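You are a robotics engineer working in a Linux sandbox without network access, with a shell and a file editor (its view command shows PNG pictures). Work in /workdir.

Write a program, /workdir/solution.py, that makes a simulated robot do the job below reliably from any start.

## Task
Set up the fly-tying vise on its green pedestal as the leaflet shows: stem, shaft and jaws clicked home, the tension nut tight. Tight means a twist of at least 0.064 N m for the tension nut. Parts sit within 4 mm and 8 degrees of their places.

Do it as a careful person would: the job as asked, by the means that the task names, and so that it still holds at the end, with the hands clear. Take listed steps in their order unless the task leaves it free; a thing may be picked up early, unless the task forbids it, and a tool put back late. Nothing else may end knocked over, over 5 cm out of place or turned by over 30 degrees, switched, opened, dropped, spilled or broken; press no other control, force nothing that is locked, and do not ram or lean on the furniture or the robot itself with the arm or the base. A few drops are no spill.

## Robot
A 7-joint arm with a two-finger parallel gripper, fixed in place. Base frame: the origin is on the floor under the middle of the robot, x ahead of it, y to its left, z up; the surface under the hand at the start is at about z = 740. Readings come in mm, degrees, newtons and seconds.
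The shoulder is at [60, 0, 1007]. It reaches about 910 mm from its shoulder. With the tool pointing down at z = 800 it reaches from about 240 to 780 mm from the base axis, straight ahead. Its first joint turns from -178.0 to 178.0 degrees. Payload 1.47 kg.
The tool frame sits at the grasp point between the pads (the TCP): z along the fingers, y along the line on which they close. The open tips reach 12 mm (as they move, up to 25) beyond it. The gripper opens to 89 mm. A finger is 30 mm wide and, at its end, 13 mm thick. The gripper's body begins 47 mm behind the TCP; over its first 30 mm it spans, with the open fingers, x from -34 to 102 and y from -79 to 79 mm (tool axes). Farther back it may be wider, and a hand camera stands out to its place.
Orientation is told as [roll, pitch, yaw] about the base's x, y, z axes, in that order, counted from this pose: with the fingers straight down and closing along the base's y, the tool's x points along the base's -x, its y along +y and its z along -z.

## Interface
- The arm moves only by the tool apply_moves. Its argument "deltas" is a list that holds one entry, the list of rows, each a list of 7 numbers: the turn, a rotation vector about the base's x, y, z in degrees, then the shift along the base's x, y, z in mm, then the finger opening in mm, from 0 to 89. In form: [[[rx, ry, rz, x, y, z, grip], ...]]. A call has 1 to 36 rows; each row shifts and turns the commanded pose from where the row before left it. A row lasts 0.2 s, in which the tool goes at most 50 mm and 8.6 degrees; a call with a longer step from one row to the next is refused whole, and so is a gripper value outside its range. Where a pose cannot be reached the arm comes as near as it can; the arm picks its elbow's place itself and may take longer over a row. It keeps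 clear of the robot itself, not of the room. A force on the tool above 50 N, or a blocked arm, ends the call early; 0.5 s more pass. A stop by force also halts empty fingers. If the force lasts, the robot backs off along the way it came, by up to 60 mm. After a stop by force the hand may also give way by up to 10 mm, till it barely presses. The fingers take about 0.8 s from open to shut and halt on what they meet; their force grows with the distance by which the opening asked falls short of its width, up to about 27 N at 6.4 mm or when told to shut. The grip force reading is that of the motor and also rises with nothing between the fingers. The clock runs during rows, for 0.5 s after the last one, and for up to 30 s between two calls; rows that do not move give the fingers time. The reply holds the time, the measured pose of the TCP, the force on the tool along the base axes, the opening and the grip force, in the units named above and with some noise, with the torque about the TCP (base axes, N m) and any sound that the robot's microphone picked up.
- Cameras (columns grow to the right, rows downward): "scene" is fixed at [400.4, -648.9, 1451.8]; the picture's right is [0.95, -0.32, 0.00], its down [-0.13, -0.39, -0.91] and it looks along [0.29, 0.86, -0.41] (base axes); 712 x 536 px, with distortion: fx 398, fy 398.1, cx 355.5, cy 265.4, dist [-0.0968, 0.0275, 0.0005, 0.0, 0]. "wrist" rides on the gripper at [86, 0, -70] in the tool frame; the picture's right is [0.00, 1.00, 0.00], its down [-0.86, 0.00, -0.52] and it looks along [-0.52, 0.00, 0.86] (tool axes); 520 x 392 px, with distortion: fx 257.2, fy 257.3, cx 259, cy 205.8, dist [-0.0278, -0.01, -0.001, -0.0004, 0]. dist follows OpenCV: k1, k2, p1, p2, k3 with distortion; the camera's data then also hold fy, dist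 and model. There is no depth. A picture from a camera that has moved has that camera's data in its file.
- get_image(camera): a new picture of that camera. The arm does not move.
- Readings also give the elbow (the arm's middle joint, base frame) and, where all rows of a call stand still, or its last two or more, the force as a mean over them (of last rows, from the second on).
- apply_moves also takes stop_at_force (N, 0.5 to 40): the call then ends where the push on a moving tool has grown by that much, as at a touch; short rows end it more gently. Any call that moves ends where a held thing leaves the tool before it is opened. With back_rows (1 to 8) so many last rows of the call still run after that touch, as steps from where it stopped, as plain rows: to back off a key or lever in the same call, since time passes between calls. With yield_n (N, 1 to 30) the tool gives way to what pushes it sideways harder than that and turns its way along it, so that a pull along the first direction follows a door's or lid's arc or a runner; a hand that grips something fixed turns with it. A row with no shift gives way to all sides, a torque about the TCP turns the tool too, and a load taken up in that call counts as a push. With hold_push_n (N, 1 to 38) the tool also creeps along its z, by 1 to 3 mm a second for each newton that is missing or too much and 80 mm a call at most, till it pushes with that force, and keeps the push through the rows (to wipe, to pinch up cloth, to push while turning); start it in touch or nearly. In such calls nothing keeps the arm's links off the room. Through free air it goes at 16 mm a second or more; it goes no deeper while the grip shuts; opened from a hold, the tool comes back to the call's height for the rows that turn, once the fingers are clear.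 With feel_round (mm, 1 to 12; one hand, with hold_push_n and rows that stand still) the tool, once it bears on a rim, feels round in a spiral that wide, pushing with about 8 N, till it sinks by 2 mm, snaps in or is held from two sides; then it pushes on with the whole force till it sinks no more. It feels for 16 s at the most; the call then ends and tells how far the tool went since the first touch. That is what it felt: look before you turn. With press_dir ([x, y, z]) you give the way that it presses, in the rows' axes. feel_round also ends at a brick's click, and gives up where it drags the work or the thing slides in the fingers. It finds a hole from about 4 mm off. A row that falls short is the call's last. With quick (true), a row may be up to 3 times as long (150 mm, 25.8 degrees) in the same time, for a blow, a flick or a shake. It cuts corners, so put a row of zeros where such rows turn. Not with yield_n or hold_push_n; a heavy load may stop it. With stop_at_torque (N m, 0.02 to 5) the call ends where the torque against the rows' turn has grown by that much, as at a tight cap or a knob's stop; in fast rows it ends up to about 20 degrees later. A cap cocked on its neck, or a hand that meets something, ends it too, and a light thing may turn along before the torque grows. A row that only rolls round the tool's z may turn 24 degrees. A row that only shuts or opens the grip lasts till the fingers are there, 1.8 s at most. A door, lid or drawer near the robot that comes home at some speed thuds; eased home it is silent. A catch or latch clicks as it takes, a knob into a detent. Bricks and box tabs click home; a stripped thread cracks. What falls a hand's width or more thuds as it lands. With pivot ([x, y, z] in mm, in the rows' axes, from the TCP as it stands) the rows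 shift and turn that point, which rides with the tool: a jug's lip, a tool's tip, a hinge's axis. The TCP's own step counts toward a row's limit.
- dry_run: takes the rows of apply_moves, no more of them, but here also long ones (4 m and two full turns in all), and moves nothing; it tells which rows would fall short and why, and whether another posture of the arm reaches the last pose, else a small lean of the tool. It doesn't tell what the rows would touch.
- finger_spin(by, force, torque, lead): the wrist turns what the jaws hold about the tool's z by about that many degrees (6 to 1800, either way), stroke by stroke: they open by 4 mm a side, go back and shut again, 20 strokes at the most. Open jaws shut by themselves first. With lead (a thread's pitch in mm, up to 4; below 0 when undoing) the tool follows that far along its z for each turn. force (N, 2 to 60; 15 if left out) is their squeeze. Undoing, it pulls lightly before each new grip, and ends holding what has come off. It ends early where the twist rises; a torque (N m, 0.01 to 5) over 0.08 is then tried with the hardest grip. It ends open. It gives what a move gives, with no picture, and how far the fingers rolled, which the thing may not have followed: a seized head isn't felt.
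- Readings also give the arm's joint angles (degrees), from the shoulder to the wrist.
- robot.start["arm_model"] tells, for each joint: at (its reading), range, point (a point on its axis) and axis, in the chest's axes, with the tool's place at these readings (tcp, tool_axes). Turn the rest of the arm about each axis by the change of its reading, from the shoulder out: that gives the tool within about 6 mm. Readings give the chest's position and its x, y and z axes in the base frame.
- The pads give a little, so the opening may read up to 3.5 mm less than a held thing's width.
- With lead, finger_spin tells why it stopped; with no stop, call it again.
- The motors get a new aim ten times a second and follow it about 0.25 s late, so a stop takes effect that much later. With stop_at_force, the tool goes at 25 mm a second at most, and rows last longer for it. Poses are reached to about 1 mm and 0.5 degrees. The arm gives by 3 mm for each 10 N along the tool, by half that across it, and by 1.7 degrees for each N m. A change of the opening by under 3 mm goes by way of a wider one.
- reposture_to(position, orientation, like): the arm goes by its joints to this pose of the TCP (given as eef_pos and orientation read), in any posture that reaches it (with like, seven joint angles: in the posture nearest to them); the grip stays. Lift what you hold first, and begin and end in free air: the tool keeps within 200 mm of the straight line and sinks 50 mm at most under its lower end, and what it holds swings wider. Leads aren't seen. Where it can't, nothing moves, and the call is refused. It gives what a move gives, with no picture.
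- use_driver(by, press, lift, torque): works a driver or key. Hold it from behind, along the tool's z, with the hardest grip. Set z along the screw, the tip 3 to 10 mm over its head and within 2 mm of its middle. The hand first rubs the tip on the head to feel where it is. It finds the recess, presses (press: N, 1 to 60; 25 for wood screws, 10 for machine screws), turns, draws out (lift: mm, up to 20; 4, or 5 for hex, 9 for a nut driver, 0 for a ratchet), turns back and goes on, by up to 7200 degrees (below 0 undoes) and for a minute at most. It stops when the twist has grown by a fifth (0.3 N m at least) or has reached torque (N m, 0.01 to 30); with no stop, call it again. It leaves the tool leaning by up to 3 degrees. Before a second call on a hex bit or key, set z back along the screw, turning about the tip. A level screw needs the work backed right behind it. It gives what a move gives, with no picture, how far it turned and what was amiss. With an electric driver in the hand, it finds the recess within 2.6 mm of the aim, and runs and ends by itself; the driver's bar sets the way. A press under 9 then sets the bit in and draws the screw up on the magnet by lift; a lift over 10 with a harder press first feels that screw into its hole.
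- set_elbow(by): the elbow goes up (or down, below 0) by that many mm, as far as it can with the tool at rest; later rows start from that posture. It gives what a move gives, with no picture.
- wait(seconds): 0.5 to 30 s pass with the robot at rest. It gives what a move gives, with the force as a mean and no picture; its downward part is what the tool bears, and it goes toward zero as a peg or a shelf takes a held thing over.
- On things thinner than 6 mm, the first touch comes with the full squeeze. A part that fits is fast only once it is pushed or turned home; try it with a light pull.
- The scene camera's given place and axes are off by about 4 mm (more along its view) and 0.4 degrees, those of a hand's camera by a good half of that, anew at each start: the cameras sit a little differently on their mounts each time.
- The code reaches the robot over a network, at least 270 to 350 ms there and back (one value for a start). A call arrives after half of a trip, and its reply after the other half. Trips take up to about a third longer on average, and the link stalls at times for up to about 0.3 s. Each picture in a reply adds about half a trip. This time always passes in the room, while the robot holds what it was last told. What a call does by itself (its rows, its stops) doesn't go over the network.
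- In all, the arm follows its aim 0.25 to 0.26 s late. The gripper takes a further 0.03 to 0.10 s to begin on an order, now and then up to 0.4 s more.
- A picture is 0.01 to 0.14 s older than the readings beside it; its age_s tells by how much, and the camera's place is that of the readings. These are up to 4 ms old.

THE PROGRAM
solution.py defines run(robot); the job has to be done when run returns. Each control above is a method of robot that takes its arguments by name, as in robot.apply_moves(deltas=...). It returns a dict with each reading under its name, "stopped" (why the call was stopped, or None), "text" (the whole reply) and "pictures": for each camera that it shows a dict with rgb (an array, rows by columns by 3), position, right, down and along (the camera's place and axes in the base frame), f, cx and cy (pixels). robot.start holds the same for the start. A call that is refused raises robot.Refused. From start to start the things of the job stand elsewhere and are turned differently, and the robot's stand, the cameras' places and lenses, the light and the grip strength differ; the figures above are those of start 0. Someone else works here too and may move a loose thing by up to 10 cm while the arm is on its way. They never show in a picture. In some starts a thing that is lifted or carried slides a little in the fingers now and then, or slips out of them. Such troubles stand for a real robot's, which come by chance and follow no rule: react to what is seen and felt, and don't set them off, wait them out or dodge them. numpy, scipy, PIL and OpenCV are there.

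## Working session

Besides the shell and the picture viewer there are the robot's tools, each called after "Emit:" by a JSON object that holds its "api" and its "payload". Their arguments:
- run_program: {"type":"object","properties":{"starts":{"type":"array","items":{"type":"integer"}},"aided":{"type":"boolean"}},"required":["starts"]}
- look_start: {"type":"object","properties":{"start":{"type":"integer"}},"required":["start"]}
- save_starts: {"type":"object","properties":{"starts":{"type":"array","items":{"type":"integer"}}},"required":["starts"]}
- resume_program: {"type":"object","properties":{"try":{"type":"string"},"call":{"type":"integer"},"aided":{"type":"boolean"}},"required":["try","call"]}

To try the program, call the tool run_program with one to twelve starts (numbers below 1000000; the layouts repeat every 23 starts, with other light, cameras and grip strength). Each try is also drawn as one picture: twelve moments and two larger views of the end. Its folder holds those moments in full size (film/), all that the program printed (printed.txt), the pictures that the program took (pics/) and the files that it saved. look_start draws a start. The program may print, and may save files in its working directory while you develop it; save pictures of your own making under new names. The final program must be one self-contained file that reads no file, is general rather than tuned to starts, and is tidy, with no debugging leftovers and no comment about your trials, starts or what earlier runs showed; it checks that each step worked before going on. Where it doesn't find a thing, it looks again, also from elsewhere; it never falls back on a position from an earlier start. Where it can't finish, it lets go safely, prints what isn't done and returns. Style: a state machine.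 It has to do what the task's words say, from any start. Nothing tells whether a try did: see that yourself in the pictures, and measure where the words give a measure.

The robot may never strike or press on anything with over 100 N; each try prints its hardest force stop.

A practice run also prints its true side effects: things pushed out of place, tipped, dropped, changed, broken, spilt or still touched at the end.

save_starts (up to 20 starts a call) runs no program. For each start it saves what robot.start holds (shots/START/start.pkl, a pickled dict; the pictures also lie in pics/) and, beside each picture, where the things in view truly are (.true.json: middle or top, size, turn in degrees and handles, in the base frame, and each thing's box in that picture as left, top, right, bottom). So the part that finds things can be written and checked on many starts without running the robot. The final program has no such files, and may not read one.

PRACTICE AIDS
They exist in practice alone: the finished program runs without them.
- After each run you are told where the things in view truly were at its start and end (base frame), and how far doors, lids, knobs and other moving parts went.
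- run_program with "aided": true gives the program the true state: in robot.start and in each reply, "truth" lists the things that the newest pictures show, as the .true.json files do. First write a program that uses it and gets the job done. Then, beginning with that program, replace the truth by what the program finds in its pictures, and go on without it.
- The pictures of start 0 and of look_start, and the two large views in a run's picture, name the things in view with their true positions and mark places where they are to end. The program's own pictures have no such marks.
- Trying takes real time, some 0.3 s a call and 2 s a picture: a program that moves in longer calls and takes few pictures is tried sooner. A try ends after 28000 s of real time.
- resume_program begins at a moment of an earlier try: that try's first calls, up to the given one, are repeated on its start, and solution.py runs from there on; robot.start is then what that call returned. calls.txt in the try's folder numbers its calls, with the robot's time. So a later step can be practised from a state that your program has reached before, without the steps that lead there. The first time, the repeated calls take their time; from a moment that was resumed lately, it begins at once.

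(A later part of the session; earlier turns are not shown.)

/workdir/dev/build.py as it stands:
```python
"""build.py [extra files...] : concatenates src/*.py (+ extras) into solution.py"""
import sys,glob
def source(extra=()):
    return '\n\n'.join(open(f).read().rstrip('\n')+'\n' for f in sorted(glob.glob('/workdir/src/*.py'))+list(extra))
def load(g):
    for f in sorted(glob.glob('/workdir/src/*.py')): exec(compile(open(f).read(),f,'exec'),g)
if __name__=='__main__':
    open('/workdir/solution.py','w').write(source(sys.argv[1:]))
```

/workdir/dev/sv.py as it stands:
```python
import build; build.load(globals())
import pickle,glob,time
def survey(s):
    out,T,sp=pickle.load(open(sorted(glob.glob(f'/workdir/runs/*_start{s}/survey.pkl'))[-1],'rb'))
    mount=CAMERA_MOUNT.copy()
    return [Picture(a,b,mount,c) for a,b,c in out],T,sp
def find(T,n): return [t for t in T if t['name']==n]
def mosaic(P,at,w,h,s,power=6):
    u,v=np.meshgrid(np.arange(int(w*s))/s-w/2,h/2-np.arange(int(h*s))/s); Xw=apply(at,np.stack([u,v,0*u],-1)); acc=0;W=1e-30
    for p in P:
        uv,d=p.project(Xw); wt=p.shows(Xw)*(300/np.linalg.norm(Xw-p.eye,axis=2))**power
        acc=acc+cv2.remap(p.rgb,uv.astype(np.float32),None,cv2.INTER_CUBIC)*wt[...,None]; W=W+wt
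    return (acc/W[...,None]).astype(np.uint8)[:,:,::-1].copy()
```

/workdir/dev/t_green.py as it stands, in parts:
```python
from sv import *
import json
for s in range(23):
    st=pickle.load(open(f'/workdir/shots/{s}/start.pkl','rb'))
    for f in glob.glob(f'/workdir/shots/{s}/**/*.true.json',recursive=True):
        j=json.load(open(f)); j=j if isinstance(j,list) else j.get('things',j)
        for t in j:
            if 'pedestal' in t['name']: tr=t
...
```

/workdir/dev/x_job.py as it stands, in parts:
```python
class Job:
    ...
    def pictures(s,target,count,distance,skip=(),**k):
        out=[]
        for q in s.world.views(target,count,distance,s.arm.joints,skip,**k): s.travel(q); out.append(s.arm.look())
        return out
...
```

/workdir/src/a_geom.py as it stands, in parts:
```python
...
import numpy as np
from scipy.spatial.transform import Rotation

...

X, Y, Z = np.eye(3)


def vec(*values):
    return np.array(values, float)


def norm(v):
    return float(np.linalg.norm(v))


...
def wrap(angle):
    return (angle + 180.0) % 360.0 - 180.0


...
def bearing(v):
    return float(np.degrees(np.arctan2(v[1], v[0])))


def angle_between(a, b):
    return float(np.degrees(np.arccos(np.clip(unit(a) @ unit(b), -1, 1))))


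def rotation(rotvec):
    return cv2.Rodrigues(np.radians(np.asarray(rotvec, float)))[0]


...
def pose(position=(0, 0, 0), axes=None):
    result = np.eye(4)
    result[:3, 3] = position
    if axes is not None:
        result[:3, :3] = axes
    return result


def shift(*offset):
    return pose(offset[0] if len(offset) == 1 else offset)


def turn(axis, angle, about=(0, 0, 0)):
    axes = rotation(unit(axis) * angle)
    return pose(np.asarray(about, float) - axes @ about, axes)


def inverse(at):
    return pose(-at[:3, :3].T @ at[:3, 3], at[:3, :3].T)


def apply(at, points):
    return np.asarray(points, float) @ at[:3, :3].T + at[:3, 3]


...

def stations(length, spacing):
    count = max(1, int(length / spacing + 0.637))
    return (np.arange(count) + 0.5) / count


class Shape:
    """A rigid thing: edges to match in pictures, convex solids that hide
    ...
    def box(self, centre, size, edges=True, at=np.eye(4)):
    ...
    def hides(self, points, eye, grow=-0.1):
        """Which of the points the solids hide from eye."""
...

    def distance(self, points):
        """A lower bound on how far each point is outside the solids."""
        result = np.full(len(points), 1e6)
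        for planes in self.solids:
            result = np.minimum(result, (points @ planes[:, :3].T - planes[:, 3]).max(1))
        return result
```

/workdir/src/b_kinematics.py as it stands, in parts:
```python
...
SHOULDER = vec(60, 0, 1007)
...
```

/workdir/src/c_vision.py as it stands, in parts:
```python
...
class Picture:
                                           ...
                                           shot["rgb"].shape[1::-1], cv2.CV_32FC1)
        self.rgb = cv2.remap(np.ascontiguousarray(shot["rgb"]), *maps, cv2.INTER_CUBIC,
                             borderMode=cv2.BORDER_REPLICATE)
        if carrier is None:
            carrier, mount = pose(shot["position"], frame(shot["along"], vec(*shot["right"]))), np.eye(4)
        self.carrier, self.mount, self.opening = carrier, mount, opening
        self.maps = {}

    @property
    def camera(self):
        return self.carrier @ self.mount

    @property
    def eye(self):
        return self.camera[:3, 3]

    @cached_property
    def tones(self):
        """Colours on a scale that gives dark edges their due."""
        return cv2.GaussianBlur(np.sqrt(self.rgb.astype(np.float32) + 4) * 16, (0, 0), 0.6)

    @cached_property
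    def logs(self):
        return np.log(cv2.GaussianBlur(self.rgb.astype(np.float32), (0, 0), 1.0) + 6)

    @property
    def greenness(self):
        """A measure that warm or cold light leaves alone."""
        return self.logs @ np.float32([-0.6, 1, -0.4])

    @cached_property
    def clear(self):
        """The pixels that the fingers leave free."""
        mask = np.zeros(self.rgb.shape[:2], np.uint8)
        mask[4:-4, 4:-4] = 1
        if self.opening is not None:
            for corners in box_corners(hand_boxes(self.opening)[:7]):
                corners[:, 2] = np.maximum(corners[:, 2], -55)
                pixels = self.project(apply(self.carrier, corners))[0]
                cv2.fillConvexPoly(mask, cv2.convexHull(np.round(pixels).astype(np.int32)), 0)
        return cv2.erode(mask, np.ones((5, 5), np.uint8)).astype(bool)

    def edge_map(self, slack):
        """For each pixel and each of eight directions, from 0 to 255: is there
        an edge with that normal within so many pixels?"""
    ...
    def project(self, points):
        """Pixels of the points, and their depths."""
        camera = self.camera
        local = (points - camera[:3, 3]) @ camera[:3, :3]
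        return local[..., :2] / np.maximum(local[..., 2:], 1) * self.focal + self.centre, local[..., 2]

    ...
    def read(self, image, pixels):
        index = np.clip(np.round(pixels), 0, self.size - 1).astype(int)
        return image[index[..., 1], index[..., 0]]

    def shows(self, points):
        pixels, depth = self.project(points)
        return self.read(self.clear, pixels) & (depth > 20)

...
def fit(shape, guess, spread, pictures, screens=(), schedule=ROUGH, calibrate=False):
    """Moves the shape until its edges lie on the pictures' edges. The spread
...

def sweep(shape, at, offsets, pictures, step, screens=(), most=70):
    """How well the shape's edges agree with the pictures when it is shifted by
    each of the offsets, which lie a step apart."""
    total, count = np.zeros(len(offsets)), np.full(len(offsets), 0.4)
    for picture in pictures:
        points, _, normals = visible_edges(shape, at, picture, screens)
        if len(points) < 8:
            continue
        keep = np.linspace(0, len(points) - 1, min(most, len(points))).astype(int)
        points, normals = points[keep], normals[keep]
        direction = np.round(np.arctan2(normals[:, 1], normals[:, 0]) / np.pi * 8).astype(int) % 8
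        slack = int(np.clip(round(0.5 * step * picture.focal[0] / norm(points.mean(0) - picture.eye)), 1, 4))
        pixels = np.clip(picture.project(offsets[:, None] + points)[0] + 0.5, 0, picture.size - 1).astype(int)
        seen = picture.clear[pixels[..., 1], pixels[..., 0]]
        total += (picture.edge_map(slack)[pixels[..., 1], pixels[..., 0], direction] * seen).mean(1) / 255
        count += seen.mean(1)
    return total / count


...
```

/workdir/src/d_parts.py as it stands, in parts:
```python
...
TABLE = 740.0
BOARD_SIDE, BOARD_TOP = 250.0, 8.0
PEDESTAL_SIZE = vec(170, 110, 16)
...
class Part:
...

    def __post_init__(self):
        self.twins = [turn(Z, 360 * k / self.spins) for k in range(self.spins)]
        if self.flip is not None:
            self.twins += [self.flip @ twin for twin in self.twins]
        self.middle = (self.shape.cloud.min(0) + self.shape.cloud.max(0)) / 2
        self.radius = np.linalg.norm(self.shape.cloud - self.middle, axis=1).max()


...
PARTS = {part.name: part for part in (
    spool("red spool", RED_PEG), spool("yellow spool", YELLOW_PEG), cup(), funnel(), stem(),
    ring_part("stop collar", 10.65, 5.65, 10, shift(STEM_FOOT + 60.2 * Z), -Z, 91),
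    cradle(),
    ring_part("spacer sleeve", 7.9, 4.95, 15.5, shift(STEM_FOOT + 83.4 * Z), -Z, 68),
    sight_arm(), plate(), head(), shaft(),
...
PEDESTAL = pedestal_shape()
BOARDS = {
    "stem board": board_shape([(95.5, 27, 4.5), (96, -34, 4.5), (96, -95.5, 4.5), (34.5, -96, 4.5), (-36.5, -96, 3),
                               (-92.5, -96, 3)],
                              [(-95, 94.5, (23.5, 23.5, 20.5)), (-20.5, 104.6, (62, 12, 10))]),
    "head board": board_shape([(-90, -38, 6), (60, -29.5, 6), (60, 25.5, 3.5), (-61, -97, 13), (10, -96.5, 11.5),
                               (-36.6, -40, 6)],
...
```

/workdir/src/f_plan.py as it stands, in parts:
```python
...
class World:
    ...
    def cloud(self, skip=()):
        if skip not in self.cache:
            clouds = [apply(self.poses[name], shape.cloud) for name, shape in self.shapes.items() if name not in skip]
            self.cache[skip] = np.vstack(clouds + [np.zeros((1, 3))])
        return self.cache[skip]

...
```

View /workdir/dev/v.png

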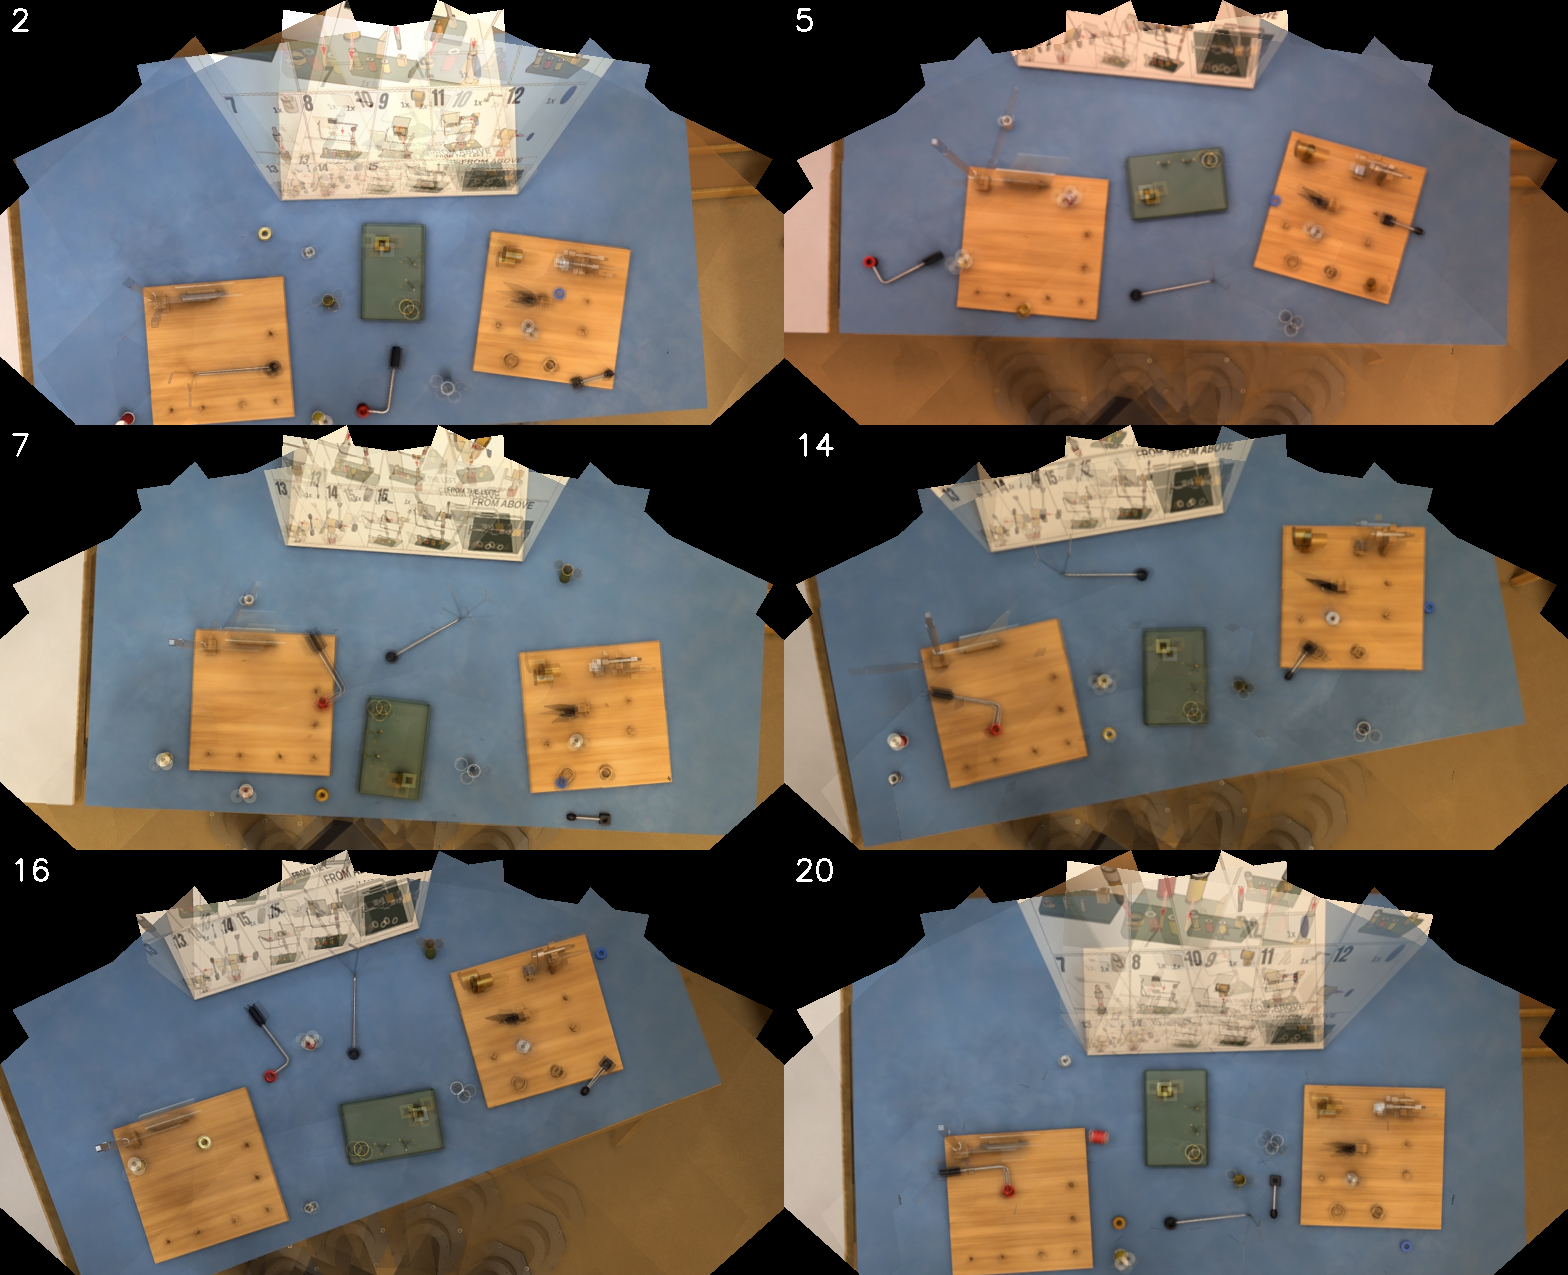

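```bash
cd /workdir/dev && cat > t_r.py <<'E'
from sv import *
import sys
P,T,sp=survey(int(sys.argv[1]))
ims=[P[int(k)].rgb[::-1,::-1,::-1] for k in sys.argv[2:]]
cv2.imwrite('v.png',np.vstack([np.hstack(ims[i:i+3]) for i in range(0,len(ims),3)]))
E
python t_r.py 5 0 1 3 4 5 8 9 12 14
```

```text
(no output)
```

View /workdir/dev/v.png

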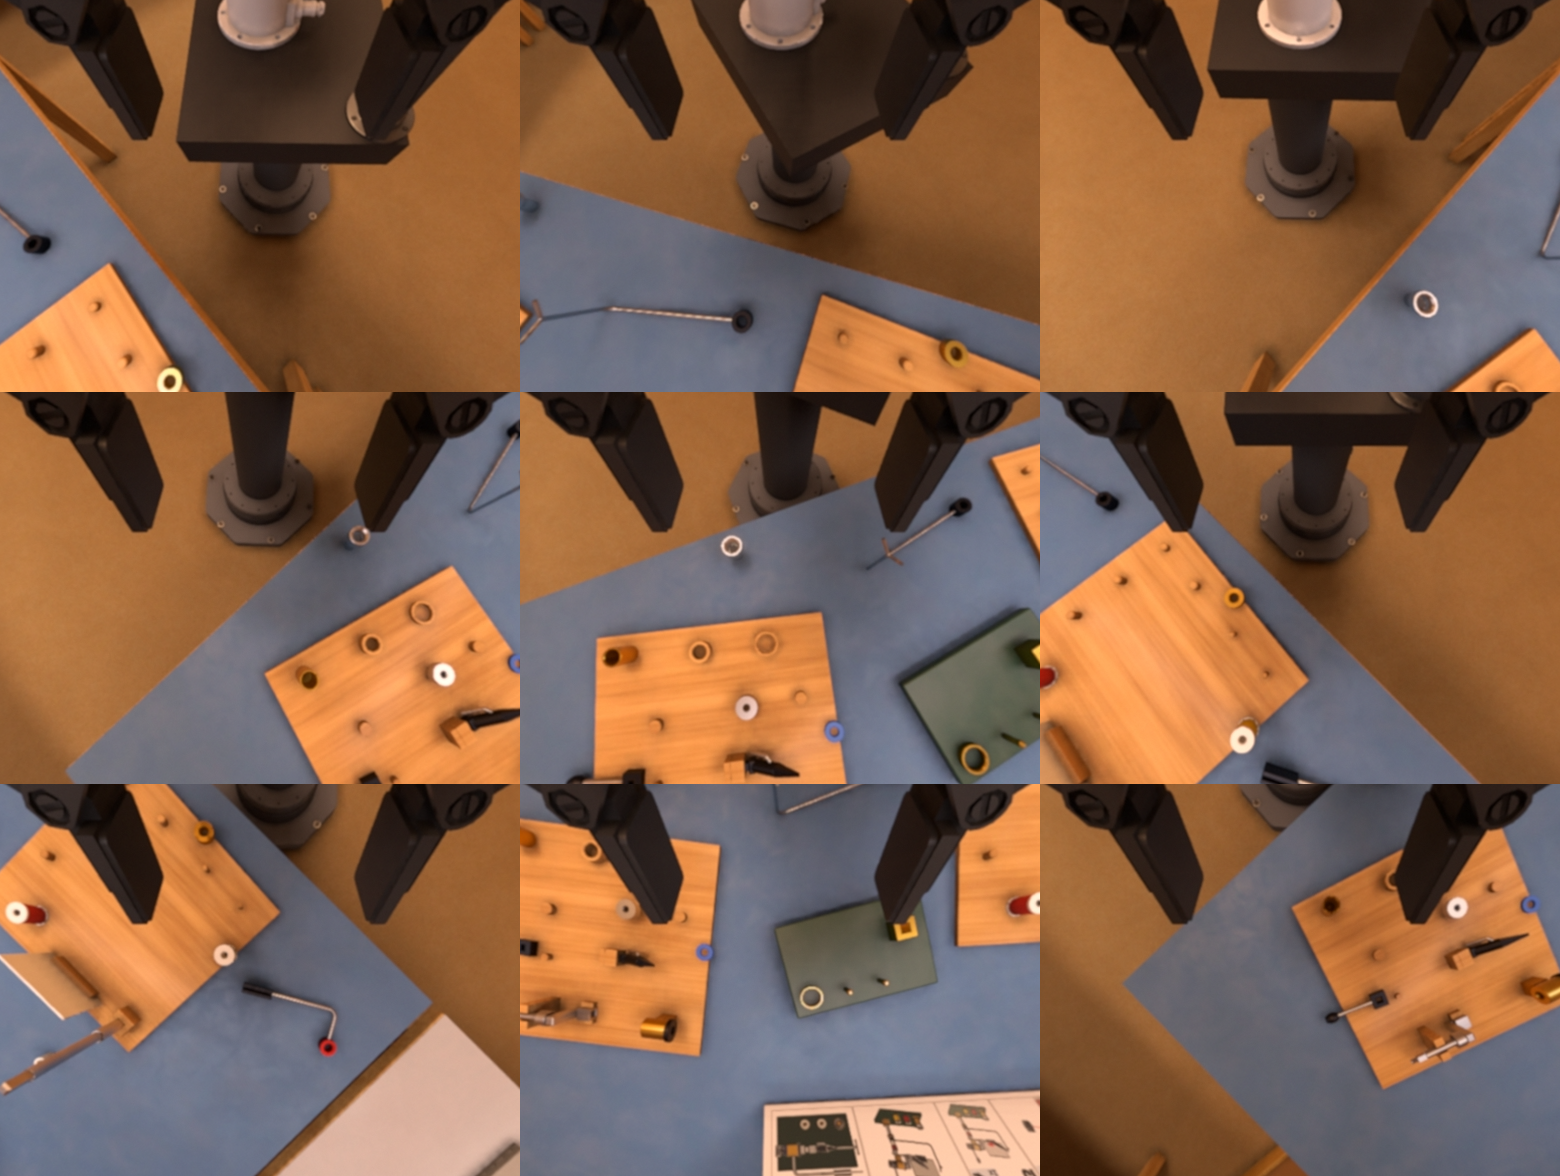

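```bash
cd /workdir && cp -r src /workdir/dev/src_old && python - <<'E'
import re
a=open('src/a_geom.py').read()
a=a.replace('''def stations(length, spacing):''','''def wobbled(at, spread, count, centre=(0, 0, 0)):
    """Poses scattered round one: it is shifted, and turned about a point of its own."""
    noise = RANDOM.normal(size=(count, 6)) * spread
    noise[0] = 0
    poses = np.tile(at, (count, 1, 1))
    poses[:, :3, :3] = Rotation.from_rotvec(noise[:, 3:], degrees=True).as_matrix() @ at[:3, :3]
    poses[:, :3, 3] = apply(at, centre) + noise[:, :3] - poses[:, :3, :3] @ centre
    return poses


def spread_directions(count):
    height = (np.arange(count) + 0.5) / count * 2 - 1
    phase = np.arange(count) * np.pi * (3 - np.sqrt(5))
    return np.c_[np.sqrt(1 - height[:, None] ** 2) * np.c_[np.cos(phase), np.sin(phase)], height]


SIGHTS = spread_directions(240).astype(np.float32)


def stations(length, spacing):''')
a=a.replace('''X, Y, Z = np.eye(3)
''','''X, Y, Z = np.eye(3)
RANDOM = np.random.default_rng(0)
''')
a=a.replace('''    def distance(self, points):''','''    @cached_property
    def middle(self):
        return (self.cloud.min(0) + self.cloud.max(0)) / 2

    @cached_property
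    def radius(self):
        return np.linalg.norm(self.cloud - self.middle, axis=1).max()

    @cached_property
    def outlines(self):
        """For each of the SIGHTS, an even sample of the edges that show from there."""
        samples = []
        for sight in SIGHTS:
            eye = self.middle + 300 * sight
            points, tangents, exists = self.edges(eye)
            shown = np.flatnonzero(exists & (np.abs(tangents @ sight) < 0.96) & ~self.hides(points, eye))
            chosen = shown[np.linspace(0, len(shown) - 1, 48 if self.radius < 30 else 96).astype(int)]
            samples.append(np.c_[points[chosen], tangents[chosen]].T)
        return np.array(samples, np.float32)

    def distance(self, points):''')
open('src/a_geom.py','w').write(a)
c=open('src/c_vision.py').read()
c=c[:c.index('def sweep(')]+'''def rate(shape, poses, pictures, slack):
    """How well the shape's edges agree with the pictures in each of the poses,
    if they may be off by the slack."""
    total, count = np.zeros(len(poses)), np.full(len(poses), 0.3)
    middles = poses[:, :3, :3] @ shape.middle + poses[:, :3, 3]
    for picture in pictures:
        distances = np.linalg.norm(middles - picture.eye, axis=1)
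        chosen = np.flatnonzero(picture.shows(middles) & (distances < 480))
        if not len(chosen):
            continue
        edges = picture.edge_map(int(np.clip(round(slack * picture.focal[0] / distances[chosen].mean()), 0, 6)))
        for some in np.array_split(chosen, len(chosen) // 1000 + 1):
            local = (inverse(picture.camera) @ poses[some]).astype(np.float32)
            axes = local[:, :3, :3]
            sights = np.einsum("nij,ni->nj", poses[some, :3, :3], picture.eye - middles[some]).astype(np.float32)
            outlines = shape.outlines[(sights @ SIGHTS.T).argmax(1)]
            points, tangents = axes @ outlines[:, :3] + local[:, :3, 3:], axes @ outlines[:, 3:]
            rays = points[:, :2] / np.maximum(points[:, 2:], 1)
            along = tangents[:, :2] - rays * tangents[:, 2:]
            normal = (np.arctan2(along[:, 0], -along[:, 1]) * np.float32(8 / np.pi) + np.float32(8.5)).astype(int) & 7
            column, row = (np.clip(rays[:, k] * float(picture.focal[k]) + float(picture.centre[k] + 0.5), 0,
                                   float(picture.size[k] - 1)).astype(int) for k in (0, 1))
            seen, weight = picture.clear[row, column], np.minimum(1, 300 / distances[some]) ** 2
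            total[some] += weight * (edges[row, column, normal] * seen).mean(1) / 255
            count[some] += weight * seen.mean(1)
    return total / count


def polish(shape, at, spread, pictures, slacks=(3, 2, 2, 1, 1)):
    """The best rated pose near a guess, and its rating."""
    for k, slack in enumerate(slacks):
        poses = wobbled(at, vec(*spread) * 0.65 ** k, 250, shape.middle)
        ratings = rate(shape, poses, pictures, slack)
        at = poses[ratings.argmax()]
    return at, ratings.max()


def grid(reach, step):
    line = np.arange(-int(reach / step), int(reach / step) + 1) * float(step)
    return np.stack(np.meshgrid(line, line, [0]), -1).reshape(-1, 3)


def scattered(poses, offsets):
    """Each of the poses shifted by each of the offsets."""
    result = np.repeat(np.array(poses)[:, None], len(offsets), 1)
    result[..., :3, 3] += offsets
    return result.reshape(-1, 4, 4)


def search(shape, guess, reach, turns, pictures, step=2.0):
    """The best level shift within reach, with the best of the turns."""
    poses = scattered([turn(Z, angle, guess[:3, 3]) @ guess for angle in turns], grid(reach, step))
    return poses[rate(shape, poses, pictures, step / 2).argmax()]
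'''
c=c.replace('''    @property
    def greenness(self):
        """A measure that warm or cold light leaves alone."""
        return self.logs @ np.float32([-0.6, 1, -0.4])

''','')
open('src/c_vision.py','w').write(c)
d=open('src/d_parts.py').read()
d=d.replace('''        self.middle = (self.shape.cloud.min(0) + self.shape.cloud.max(0)) / 2
        self.radius = np.linalg.norm(self.shape.cloud - self.middle, axis=1).max()
''','')
open('src/d_parts.py','w').write(d)
E
cat > src/g_find.py <<'E'
# ---------------------------------------------------------------------------
# Finding things in pictures.
# ---------------------------------------------------------------------------

CELL = 4.0
CELL_LINE = np.arange(-960, 961, CELL)
CELLS = np.stack(np.meshgrid(CELL_LINE + SHOULDER[0], CELL_LINE, [TABLE]), -1)[:, :, 0]
GREEN, BLUE, BRIGHT = np.float32([[-0.6, 1, -0.4], [-1, 0, 1], [0.3, 0.5, 0.2]])


def plan_view(pictures, height):
    """The pictures' colours laid out on a level plane, and where they reach."""
    points = CELLS + height * Z
    total, weights = np.zeros(CELLS.shape), np.zeros(CELLS.shape[:2])
    for picture in pictures:
        near = np.linalg.norm(points - picture.eye, axis=2) < 600
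        near[near] = picture.shows(points[near])
        weight = (300 / np.linalg.norm(points[near] - picture.eye, axis=1)) ** 6
        total[near] += picture.read(picture.logs, picture.project(points[near])[0]) * weight[:, None]
        weights[near] += weight
    return total / np.maximum(weights, 1e-9)[..., None], weights > 0


def rectangles(view, size, yaws, count=1):
    """Where the view is high on a rectangle and low round it: contrasts and poses."""
    reach = int(norm(size) / 2 / CELL) + 8
    offsets = np.stack(np.meshgrid(*[np.arange(-reach, reach + 1) * CELL] * 2), -1)
    maps = []
    for yaw in yaws:
        outside = (np.abs(offsets @ rotation(Z * yaw)[:2, :2]) - vec(*size) / 2).max(2)
        inner, rim = (outside < 0) * (1.0 + 2 * (outside > -20)), (outside > 0) & (outside < 20)
        maps.append(cv2.filter2D(np.float32(view), -1, np.float32(inner / inner.sum() - rim / rim.sum()),
                                 borderType=cv2.BORDER_CONSTANT))
    best, found = np.max(maps, 0), []
    for _ in range(count):
        cell = np.unravel_index(best.argmax(), best.shape)
        found.append((best[cell], pose(CELLS[cell], rotation(Z * yaws[np.argmax([each[cell] for each in maps])]))))
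        best[np.linalg.norm(CELLS - CELLS[cell], axis=2) < min(size)] = -9
    return found
E
cd dev && cat > t_a.py <<'E'
from sv import *
np.set_printoptions(suppress=True,precision=2,linewidth=200)
for s in range(23):
    P,T,sp=survey(s); V,seen=plan_view(P,4)
    b=V@BLUE; tab=seen&(b>np.percentile(b[seen],85)-.15); ref=np.median(V[tab],0); D=V-ref
    out=[]
    for n in('vise pedestal','head parts board','stem parts board'):
        t=find(T,n)[0]; m=np.linalg.norm(CELLS[...,:2]-t['centre'][:2],axis=2)<45; d=np.median(D[m],0); out.append(vec(d@GREEN,d@BLUE,d@BRIGHT))
    t=find(T,'leaflet')
    if t:
        t=t[0]; m=seen&(np.linalg.norm(CELLS[...,:2]-t['centre'][:2],axis=2)<80); d=np.percentile(D[m],70,0); out.append(vec(d@GREEN,d@BLUE,d@BRIGHT))
    print(s,vec(ref@GREEN,ref@BLUE,ref@BRIGHT),*out, t and t['yaw'])
E
time python t_a.py
```

```text
Traceback (most recent call last):
  File "/workdir/dev/t_a.py", line 8, in <module>
    t=find(T,n)[0]; m=np.linalg.norm(CELLS[...,:2]-t['centre'][:2],axis=2)<45; d=np.median(D[m],0); out.append(vec(d@GREEN,d@BLUE,d@BRIGHT))
      ~~~~~~~~~^^^
IndexError: list index out of range

real	0m1.014s
user	0m0.930s
sys	0m0.185s
```

```bash
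cd /workdir/dev && cat > t_a.py <<'E'
from sv import *
np.set_printoptions(suppress=True,precision=2,linewidth=200)
for s in range(23):
    P,T,sp=survey(s); V,seen=plan_view(P,4)
    b=V@BLUE; tab=seen&(b>np.percentile(b[seen],85)-.15); ref=np.median(V[tab],0); D=V-ref
    out=[]
    for n in('vise pedestal','vise jaw'):
        t=find(T,n)[0]; m=np.linalg.norm(CELLS[...,:2]-t['centre'][:2],axis=2)<45; d=np.median(D[m],0); out.append(vec(d@GREEN,d@BLUE,d@BRIGHT))
    m=seen&(D@BRIGHT>.4)&(D@BLUE>-.9); d=np.median(D[m],0); out.append(vec(d@GREEN,d@BLUE,d@BRIGHT))
    print(s,vec(ref@GREEN,ref@BLUE,ref@BRIGHT),*out,len(T),[t['name'] for t in T if 'board' in t['name'] or 'leaf' in t['name']])
E
time python t_a.py
```

```text
0 [0.04 0.21 4.94] [ 0.09 -0.46 -0.27] [-0.02 -1.27  0.01] [-0.04 -0.44  0.5 ] 17 []Traceback (most recent call last):
  File "/workdir/dev/t_a.py", line 8, in <module>
    t=find(T,n)[0]; m=np.linalg.norm(CELLS[...,:2]-t['centre'][:2],axis=2)<45; d=np.median(D[m],0); out.append(vec(d@GREEN,d@BLUE,d@BRIGHT))
      ~~~~~~~~~^^^
IndexError: list index out of range

real	0m1.201s
user	0m1.298s
sys	0m0.185s
```

```bash
cd /workdir/dev && python - <<'E'
import re
s=open('sv.py').read()
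s=s.replace("    mount=CAMERA","""    import json
    for f in glob.glob(f'/workdir/shots/{s}/**/*.true.json',recursive=True):
        j=json.load(open(f)); j=j if isinstance(j,list) else j.get('things',j)
        for t in j:
            if not any(u['name']==t['name'] and norm(vec(*u['centre'])-t['centre'])<15 for u in T): T.append(t)
    mount=CAMERA""")
open('sv.py','w').write(s)
E
time python t_a.py
```

```text
0 [0.04 0.21 4.94] [ 0.09 -0.46 -0.27] [-0.02 -1.27  0.01] [-0.04 -0.44  0.5 ] 17 []Traceback (most recent call last):
  File "/workdir/dev/t_a.py", line 8, in <module>
    t=find(T,n)[0]; m=np.linalg.norm(CELLS[...,:2]-t['centre'][:2],axis=2)<45; d=np.median(D[m],0); out.append(vec(d@GREEN,d@BLUE,d@BRIGHT))
      ~~~~~~~~~^^^
IndexError: list index out of range

real	0m1.198s
user	0m1.383s
sys	0m0.111s
```

```bash
cd /workdir/dev && python - <<'E'
from sv import *
allnames={t['name'] for t in survey(0)[1]}
for s in range(23):
    T=survey(s)[1]; print(s,len(T),allnames-{t['name'] for t in T},{t['name'] for t in T}-allnames, end='; ')
E
ls ../runs/014_start1 ../shots/1; cat tab.py
```

```text
0 17 set() set(); 1 16 {'vise jaw'} set(); 2 16 {'vise jaw'} set(); 3 16 {'vise jaw'} set(); 4 16 {'vise jaw'} set(); 5 16 {'vise jaw'} set(); 6 16 {'vise jaw'} set(); 7 17 set() set(); 8 17 set() set(); 9 16 {'vise jaw'} set(); 10 16 {'vise jaw'} set(); 11 16 {'vise jaw'} set(); 12 17 set() set(); 13 16 {'vise jaw'} set(); 14 16 {'vise jaw'} set(); 15 16 {'vise jaw'} set(); 16 17 set() set(); 17 16 {'vise jaw'} set(); 18 16 {'vise jaw'} set(); 19 16 {'vise jaw'} set(); 20 17 set() set(); 21 17 set() set(); 22 16 {'vise jaw'} set(); ../runs/014_start1:
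calls.txt
film
film.png
pics
printed.txt
solution.py
survey.pkl

../shots/1:
pics
start.pkl
import json,pickle,collections
T=collections.defaultdict(list)
for s in range(23):
    seen={}
    for c in ['scene','wrist']:
        for t in json.load(open(f'shots/{s}/pics/000_{c}.true.json'))['things']:
            seen[(t['name'],tuple(t['centre']))]=t
    for t in seen.values(): T[t['name']].append((s,t))
    d=pickle.load(open(f'shots/{s}/start.pkl','rb'))
    print(s,d['eef_pos'],d['orientation'],d['chest position'],d['pictures']['scene']['position'],d['pictures']['scene']['rgb'].shape,d['pictures']['wrist']['rgb'].shape,d['pictures']['wrist']['f'],d['joint angles'])
for n,l in T.items():
    print(n,len(l))
    for s,t in l: print('  ',s,*[int(x) for x in t['centre']],'|',*[int(x) for x in t['size']],'|',int(t['yaw']),t['tilt'],[k for k in t if k not in('name','centre','size','yaw','tilt','foot_top_z','box')] or '',end=';')
    print()
```

```bash
cd /workdir/dev && sed -i "s/'vise jaw')/'tension nut')/; s/,len(T),\[t.*//; s/\*out$/*out)/" t_a.py && time python t_a.py
```

```text
0 [0.04 0.21 4.94] [ 0.09 -0.46 -0.27] [-0.   -1.25  0.13] [-0.04 -0.44  0.5 ]
1 [0.03 0.32 4.89] [ 0.08 -0.44 -0.09] [-0.   -1.3   0.17] [-0.04 -0.5   0.52]
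2 [0.02 0.33 4.88] [ 0.1  -0.46 -0.24] [-0.   -1.32  0.12] [-0.03 -0.49  0.56]
3 [0.04 0.29 4.88] [ 0.09 -0.43 -0.14] [-0.02 -1.27  0.08] [-0.05 -0.46  0.56]
4 [0.02 0.24 4.75] [ 0.09 -0.5  -0.2 ] [ 0.   -1.33  0.14] [-0.06 -0.53  0.49]
5 [-0.03  0.16  4.77] [ 0.09 -0.37 -0.11] [-0.01 -1.24  0.16] [-0.04 -0.48  0.49]
6 [0.03 0.24 4.67] [ 0.09 -0.42 -0.19] [-0.01 -1.34  0.15] [-0.04 -0.49  0.56]
7 [0.05 0.25 4.86] [ 0.1  -0.56 -0.41] [ 0.01 -1.31  0.11] [-0.04 -0.45  0.53]
8 [0.02 0.26 4.67] [ 0.08 -0.41 -0.15] [-0.01 -1.28  0.18] [-0.05 -0.53  0.53]
9 [0.02 0.3  4.76] [ 0.1  -0.46 -0.35] [-0.02 -1.27  0.11] [-0.04 -0.5   0.59]
10 [0.03 0.25 4.85] [ 0.08 -0.45 -0.16] [-0.   -1.23  0.18] [-0.04 -0.45  0.57]
11 [0.04 0.31 4.61] [ 0.09 -0.5  -0.24] [-0.02 -1.3   0.17] [-0.06 -0.55  0.53]
12 [0.03 0.32 4.81] [ 0.09 -0.56 -0.27] [-0.   -1.31  0.11] [-0.05 -0.52  0.52]
13 [0.02 0.28 4.73] [ 0.08 -0.51 -0.23] [-0.   -1.33  0.12] [-0.05 -0.5   0.52]
14 [0.05 0.23 4.66] [ 0.08 -0.49 -0.27] [-0.   -1.31  0.21] [-0.06 -0.46  0.5 ]
15 [0.03 0.36 4.95] [ 0.1  -0.5  -0.25] [-0.01 -1.23  0.15] [-0.05 -0.47  0.51]
16 [0.04 0.37 4.68] [ 0.08 -0.5  -0.21] [-0.01 -1.32  0.14] [-0.05 -0.5   0.55]
17 [0.03 0.25 4.76] [ 0.09 -0.38 -0.21] [-0.01 -1.3   0.09] [-0.06 -0.49  0.53]
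18 [0.03 0.28 4.95] [ 0.08 -0.37 -0.05] [-0.02 -1.24  0.15] [-0.05 -0.47  0.48]
19 [0.03 0.22 4.8 ] [ 0.11 -0.49 -0.42] [-0.02 -1.22  0.12] [-0.05 -0.44  0.58]
20 [0.04 0.3  4.74] [ 0.09 -0.44 -0.21] [-0.   -1.31  0.13] [-0.05 -0.48  0.52]
21 [-0.01  0.28  4.64] [ 0.09 -0.45 -0.18] [-0.   -1.27  0.23] [-0.06 -0.52  0.53]
22 [0.02 0.24 5.14] [ 0.11 -0.48 -0.33] [ 0.03 -1.12  0.06] [-0.   -0.29  0.42]
real	0m7.817s
user	0m8.566s
sys	0m0.338s
```

```bash
cd /workdir && python - <<'E'
d=open('src/d_parts.py').read()
d=d.replace('''    def __post_init__(self):
        self.twins = [turn(Z, 360 * k / self.spins) for k in range(self.spins)]
        if self.flip is not None:
            self.twins += [self.flip @ twin for twin in self.twins]
''','''    @cached_property
    def twins(self):
        """The turns that leave it the same."""
        spun = [turn(Z, 360 * k / self.spins) for k in range(self.spins)]
        return spun if self.flip is None else spun + [self.flip @ twin for twin in spun]

    @cached_property
    def ups(self):
        """For each way in which it can rest on a level surface, its axis that points up."""
        shape = self.shape
        weight = np.average(shape.bounds.mean(1), 0, np.prod(np.ptp(shape.bounds, axis=1), 1))
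        hull, found = ConvexHull(shape.cloud), [Z]
        for corners, plane in zip(shape.cloud[hull.simplices], hull.equations):
            if np.linalg.lstsq((corners - weight).T, plane[:3], rcond=None)[0].min() > -1e-6 and all(
                    angle_between(twin[:3, :3] @ up, -plane[:3]) > 15 for up in found for twin in self.twins):
                found.append(-plane[:3])
        return found
''')
d+='''# The holders that the boards have for some of the parts.
HOLDERS = {"stem": ("stem board", shift(-95, 94.5, 0)), "sight plate": ("stem board", shift(-20.5, 104.6, 0)),
           "head": ("head board", shift(-87, 84.5, 29)), "shaft": ("head board", shift(33, 84.8, 37.6)),
           "tension nut": ("head board", shift(-36.6, -40, 8.5)), "jaws": ("head board", shift(-34.3, 14.5, 8.3))}


def leaflet_shape():
    """The leaflet on its stand, from the middle of its lower edge; it leans back along y."""
    shape = Shape(10)
    shape.box((0, 1, 148.5), (420, 2, 297), at=turn(X, -30))
    shape.cloud = np.array([(x, s / 2, s * 0.866) for x in range(-210, 211, 12) for s in range(0, 301, 12)], float)
    return shape


LEAFLET = leaflet_shape()
'''
open('src/d_parts.py','w').write(d)
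a=open('src/a_geom.py').read()
a=a.replace("from scipy.spatial.transform","from scipy.spatial import ConvexHull\nfrom scipy.spatial.transform")
open('src/a_geom.py','w').write(a)
E
cat >> src/g_find.py <<'E'


class Overview:
    """What pictures from above show of the table. Colours are taken relative to
    the table's own blue, which frees them of the light's."""

    def __init__(self, pictures):
        self.pictures = pictures
        colours, self.seen = plan_view(pictures, 5)
        blue = colours @ BLUE
        self.cloth = np.median(colours[self.seen & (blue > np.percentile(blue[self.seen], 85) - 0.15)], 0)
        green, blue, bright = ((colours - self.cloth) @ measure for measure in (GREEN, BLUE, BRIGHT))
        self.bare = self.seen & (np.abs(blue) < 0.22) & (np.abs(bright) < 0.4)
        wide = cv2.morphologyEx(np.uint8(self.bare), cv2.MORPH_OPEN, np.ones((4, 4)))
        self.top = cv2.fillConvexPoly(wide * 0, cv2.convexHull(cv2.findNonZero(wide)), 1).astype(bool)
        self.green = self.top & (green > 0.045) & (blue > -0.85) & (blue < -0.2)
        self.wood = self.top & self.seen & (blue < -0.85)
        self.white = self.seen & (bright > 0.25) & (blue > -0.8)

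    def pedestal(self):
        _, at = rectangles(self.green, PEDESTAL_SIZE[:2], range(0, 180, 5))[0]
        guesses = [search(PEDESTAL, at @ turn(Z, half), 10, range(-6, 7, 2), self.pictures) for half in (0, 180)]
        return best_fit(PEDESTAL, guesses, FLAT, self.pictures)

    def boards(self):
        """The better way to give the two squares of wood to the two boards."""
        squares = [at for _, at in rectangles(self.wood, (BOARD_SIDE, BOARD_SIDE), range(0, 90, 3), 2)]
        matches = [[best_fit(shape, [at @ shift(BOARD_TOP * Z) @ turn(Z, angle) for angle in (0, 90, 180, 270)],
                             FLAT, self.pictures) for at in squares] for shape in BOARDS.values()]
        pairs = (matches[0][0], matches[1][1]), (matches[0][1], matches[1][0])
        return dict(zip(BOARDS, max(pairs, key=lambda pair: pair[0].score + pair[1].score)))

    def leaflet(self, ahead):
        """The leaflet's pose, if it shows; it faces the robot from about that bearing."""
        view = self.white * 1.0 - self.bare
        contrast, at = rectangles(view, (420, 40), ahead - 90 + np.arange(-40, 41, 2))[0]
        return at @ shift(0, -20, 0) if contrast > 0.4 else None


FLAT = (5, 5, 0.01, 0.01, 0.01, 3)


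def best_fit(shape, guesses, spread, pictures, screens=()):
    return max((fit(shape, guess, spread, pictures, screens) for guess in guesses), key=lambda match: match.score)
E
cd dev && cat > t_a.py <<'E'
from sv import *
np.set_printoptions(suppress=True,precision=1,linewidth=200)
print({n:len(p.ups) for n,p in PARTS.items()})
ims=[]
for s in range(23):
    t0=time.time();P,T,sp=survey(s); O=Overview(P); m=O.pedestal(); t=find(T,'vise pedestal')[0]
    B=O.boards(); L=O.leaflet(bearing(m.at[:3,3]-SHOULDER))
    e=lambda at,t:(at[:2,3]-t['centre'][:2])
    print(s,'ped %.2f'%m.score,e(m.at,t),'%.1f'%wrap(bearing(m.at[:3,0])-t['yaw']),*[('%.2f'%B[HOLDERS[n][0]].score,e(B[HOLDERS[n][0]].at@HOLDERS[n][1],find(T,k)[0])) for n,k in (('stem','vise stem'),('tension nut','tension nut'))],L is not None,'%.1fs'%(time.time()-t0))
    im=np.dstack([O.bare*200+O.white*255,O.green*255+O.white*255+O.top*50,O.wood*255+O.white*255]).clip(0,255).astype(np.uint8)
    if L is not None:
        q=((apply(L,[(-210,0,0),(210,0,0)])[:,:2]-(60,0)+960)/4).astype(int); cv2.line(im,tuple(q[0]),tuple(q[1]),(255,0,255),2)
    ims.append(cv2.resize(im[80:,180:][::-1],None,fx=.65,fy=.65))
ims.append(ims[0]*0); cv2.imwrite('v.png',np.vstack([np.hstack(ims[i:i+8]) for i in range(0,24,8)]))
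E
time python t_a.py
```

```text
{'red spool': 2, 'yellow spool': 2, 'stacker cup': 3, 'stacker funnel': 3, 'stem': 4, 'stop collar': 2, 'bobbin cradle': 6, 'spacer sleeve': 2, 'sight arm': 4, 'sight plate': 3, 'head': 7, 'shaft': 6, 'washer': 2, 'crank': 6, 'tension nut': 2, 'jaws': 10}Traceback (most recent call last):
  File "/workdir/dev/t_a.py", line 6, in <module>
    t0=time.time();P,T,sp=survey(s); O=Overview(P); m=O.pedestal(); t=find(T,'vise pedestal')[0]
                                                      ~~~~~~~~~~^^
  File "/workdir/src/g_find.py", line 61, in pedestal
    guesses = [search(PEDESTAL, at @ turn(Z, half), 10, range(-6, 7, 2), self.pictures) for half in (0, 180)]
               ~~~~~~^^^^^^^^^^^^^^^^^^^^^^^^^^^^^^^^^^^^^^^^^^^^^^^^^^^^^^^^^^^^^^^^^^
  File "/workdir/src/c_vision.py", line 224, in search
    return poses[rate(shape, poses, pictures, step / 2).argmax()]
                 ~~~~^^^^^^^^^^^^^^^^^^^^^^^^^^^^^^^^^^
  File "/workdir/src/c_vision.py", line 187, in rate
    outlines = shape.outlines[(sights @ SIGHTS.T).argmax(1)]
               ^^^^^^^^^^^^^^
    val = self.func(instance)
  File "/workdir/src/a_geom.py", line 250, in outlines
    chosen = shown[np.linspace(0, len(shown) - 1, 48 if self.radius < 30 else 96).astype(int)]
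             ~~~~~^^^^^^^^^^^^^^^^^^^^^^^^^^^^^^^^^^^^^^^^^^^^^^^^^^^^^^^^^^^^^^^^^^^^^^^^^^^^
IndexError: index 0 is out of bounds for axis 0 with size 0

real	0m1.334s
user	0m1.424s
sys	0m0.132s
```

View /workdir/dev/v.png

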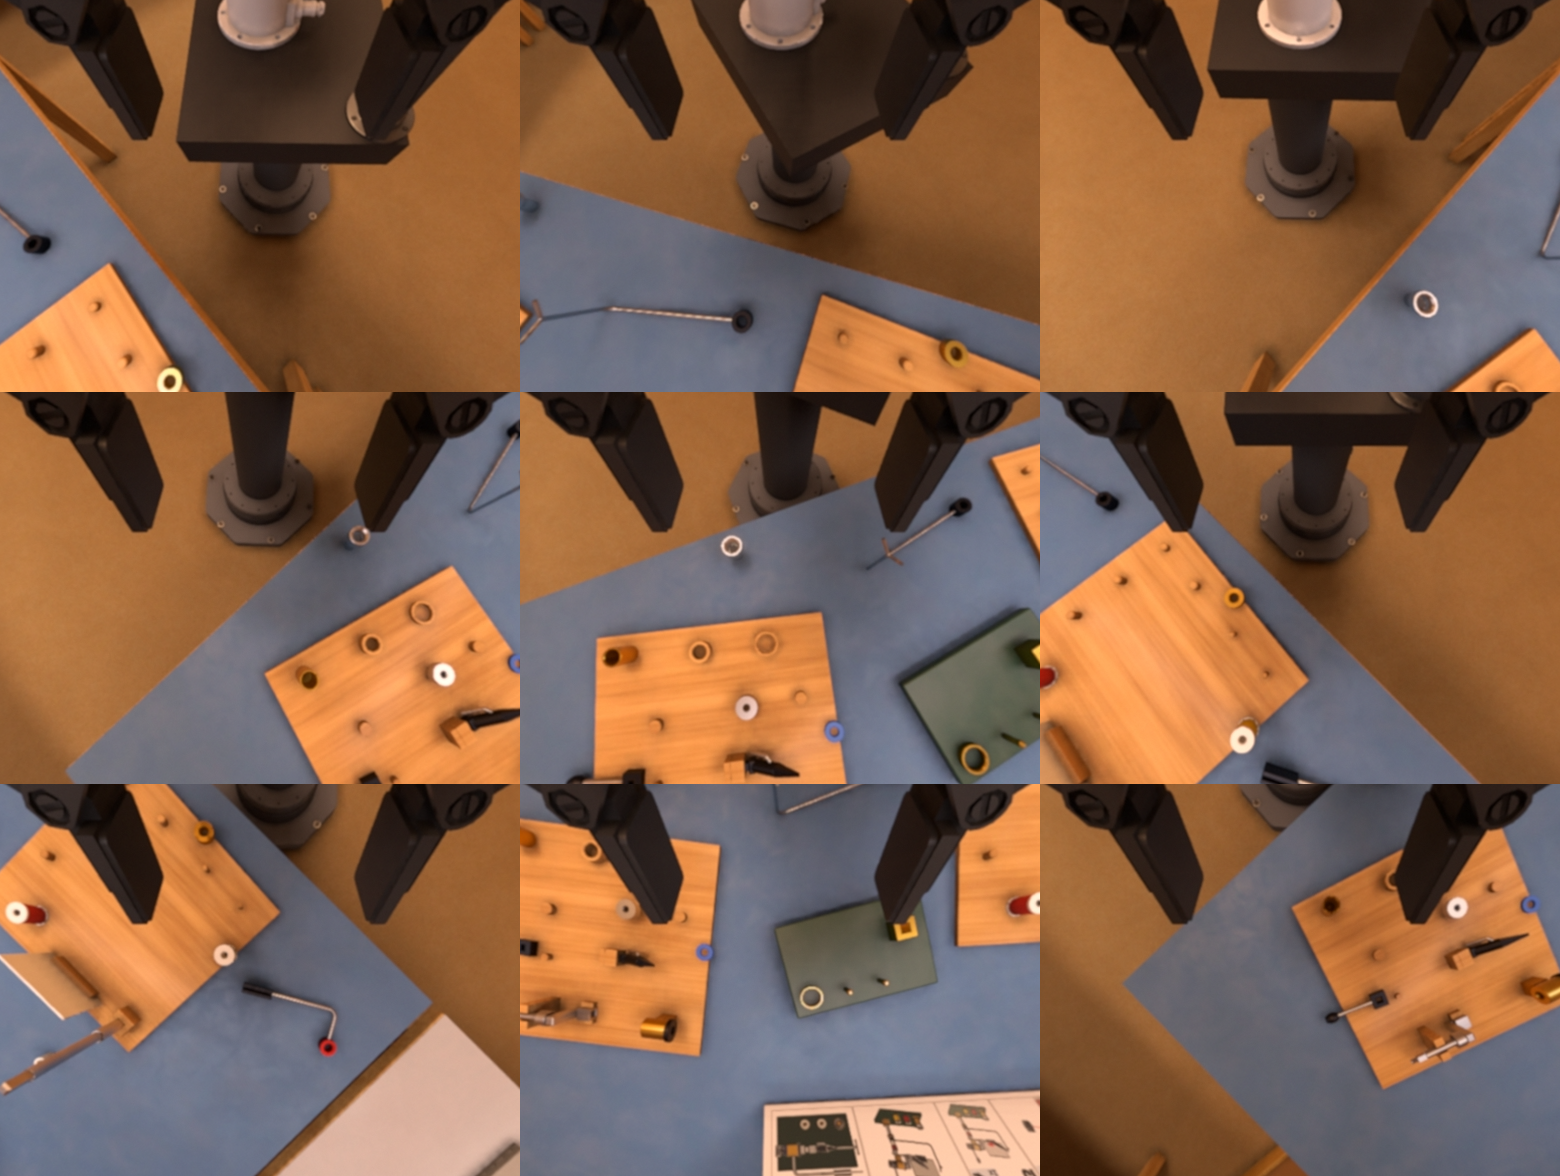

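```bash
cd /workdir && python - <<'E'
a=open('src/a_geom.py').read()
a=a.replace('''            shown = np.flatnonzero(exists & (np.abs(tangents @ sight) < 0.96) & ~self.hides(points, eye))
''','''            shown = exists & (np.abs(tangents @ sight) < 0.96) & ~self.hides(points, eye)
            shown = np.flatnonzero(shown if shown.any() else exists)
''')
open('src/a_geom.py','w').write(a)
E
cd dev; time python t_a.py
```

```text
{'red spool': 2, 'yellow spool': 2, 'stacker cup': 3, 'stacker funnel': 3, 'stem': 4, 'stop collar': 2, 'bobbin cradle': 6, 'spacer sleeve': 2, 'sight arm': 4, 'sight plate': 3, 'head': 7, 'shaft': 6, 'washer': 2, 'crank': 6, 'tension nut': 2, 'jaws': 10}
0 ped 0.57 [-2.   2.9] 0.2 ('0.47', array([-3.7,  1. ])) ('0.42', array([-1. ,  3.4])) True 4.8s
1 ped 0.76 [-0.3  0.6] -0.2 ('0.50', array([-0.9, -1. ])) ('0.49', array([-1.6,  2.4])) True 5.3s
2 ped 0.74 [ 1.2 -0.1] 0.4 ('0.55', array([0.1, 1.1])) ('0.48', array([1.7, 0.9])) True 4.8s
3 ped 0.66 [-0.2  2.2] -0.5 ('0.51', array([-1.5,  0.9])) ('0.46', array([-0.9,  2. ])) True 4.8s
4 ped 0.57 [2.7 2.4] -0.1 ('0.41', array([-1.1,  3. ])) ('0.35', array([2.5, 2.7])) True 4.1s
5 ped 0.60 [ 0.4 -0.8] 0.4 ('0.45', array([ 0.6, -0.8])) ('0.39', array([-1.2, -0. ])) True 4.5s
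6 ped 0.68 [0.4 1. ] -0.1 ('0.49', array([0.2, 1.7])) ('0.43', array([0.8, 0.7])) True 4.6s
7 ped 0.67 [ 2.8 -0. ] 0.0 ('0.49', array([ 2. , -0.2])) ('0.49', array([ 0.7, -2.2])) True 5.7s
8 ped 0.66 [ 0.7 -0.3] -0.5 ('0.41', array([1.9, 0.1])) ('0.39', array([0.7, 0.2])) True 5.1s
9 ped 0.50 [2.8 3.9] -0.1 ('0.40', array([0.9, 3.5])) ('0.39', array([3.9, 1.5])) True 4.9s
10 ped 0.54 [ 0.  -0.3] 0.8 ('0.47', array([-1.1, -1. ])) ('0.46', array([-0.1,  0. ])) True 4.5s
11 ped 0.58 [0.6 1.9] 0.4 ('0.42', array([-1.8,  1.9])) ('0.41', array([0.2, 2.5])) True 5.1s
12 ped 0.48 [0.4 2. ] -0.4 ('0.39', array([-2.2,  2.4])) ('0.41', array([-0. ,  2.8])) True 4.5s
13 ped 0.70 [-0.3 -0.1] 0.0 ('0.54', array([-0.8, -1.1])) ('0.45', array([-0.9,  0.6])) True 5.2s
14 ped 0.52 [2.1 3.9] 0.1 ('0.40', array([-1.7,  3.5])) ('0.35', array([3.2, 4.2])) True 4.1s
15 ped 0.62 [1.1 1.7] 0.3 ('0.44', array([-0.8,  2. ])) ('0.37', array([0.5, 1.7])) True 4.2s
16 ped 0.76 [-1.   1.1] 0.3 ('0.53', array([-1.2, -0.8])) ('0.46', array([-0.8,  1.1])) True 4.8s
17 ped 0.66 [1.3 0.3] -0.2 ('0.53', array([1.2, 0.9])) ('0.50', array([ 1.1, -0.3])) True 4.6s
18 ped 0.49 [1.8 2.2] 0.3 ('0.32', array([0.5, 0.9])) ('0.32', array([0.4, 1.3])) True 4.8s
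19 ped 0.72 [ 0.5 -0.6] 0.4 ('0.54', array([-0.6, -0. ])) ('0.48', array([-0. ,  0.4])) True 4.7s
20 ped 0.61 [2.1 0.1] -0.4 ('0.40', array([1.7, 1.8])) ('0.39', array([ 2.7, -0.1])) True 5.3s
21 ped 0.51 [1.5 0.2] -0.2 ('0.40', array([0.7, 1.4])) ('0.39', array([1.6, 0.3])) True 5.0s
22 ped 0.78 [-1.4  1.4] -0.0 ('0.58', array([-2.5,  0.8])) ('0.50', array([-0.7,  2.9])) True 4.1s
real	1m50.385s
user	3m4.964s
sys	0m0.707s
```

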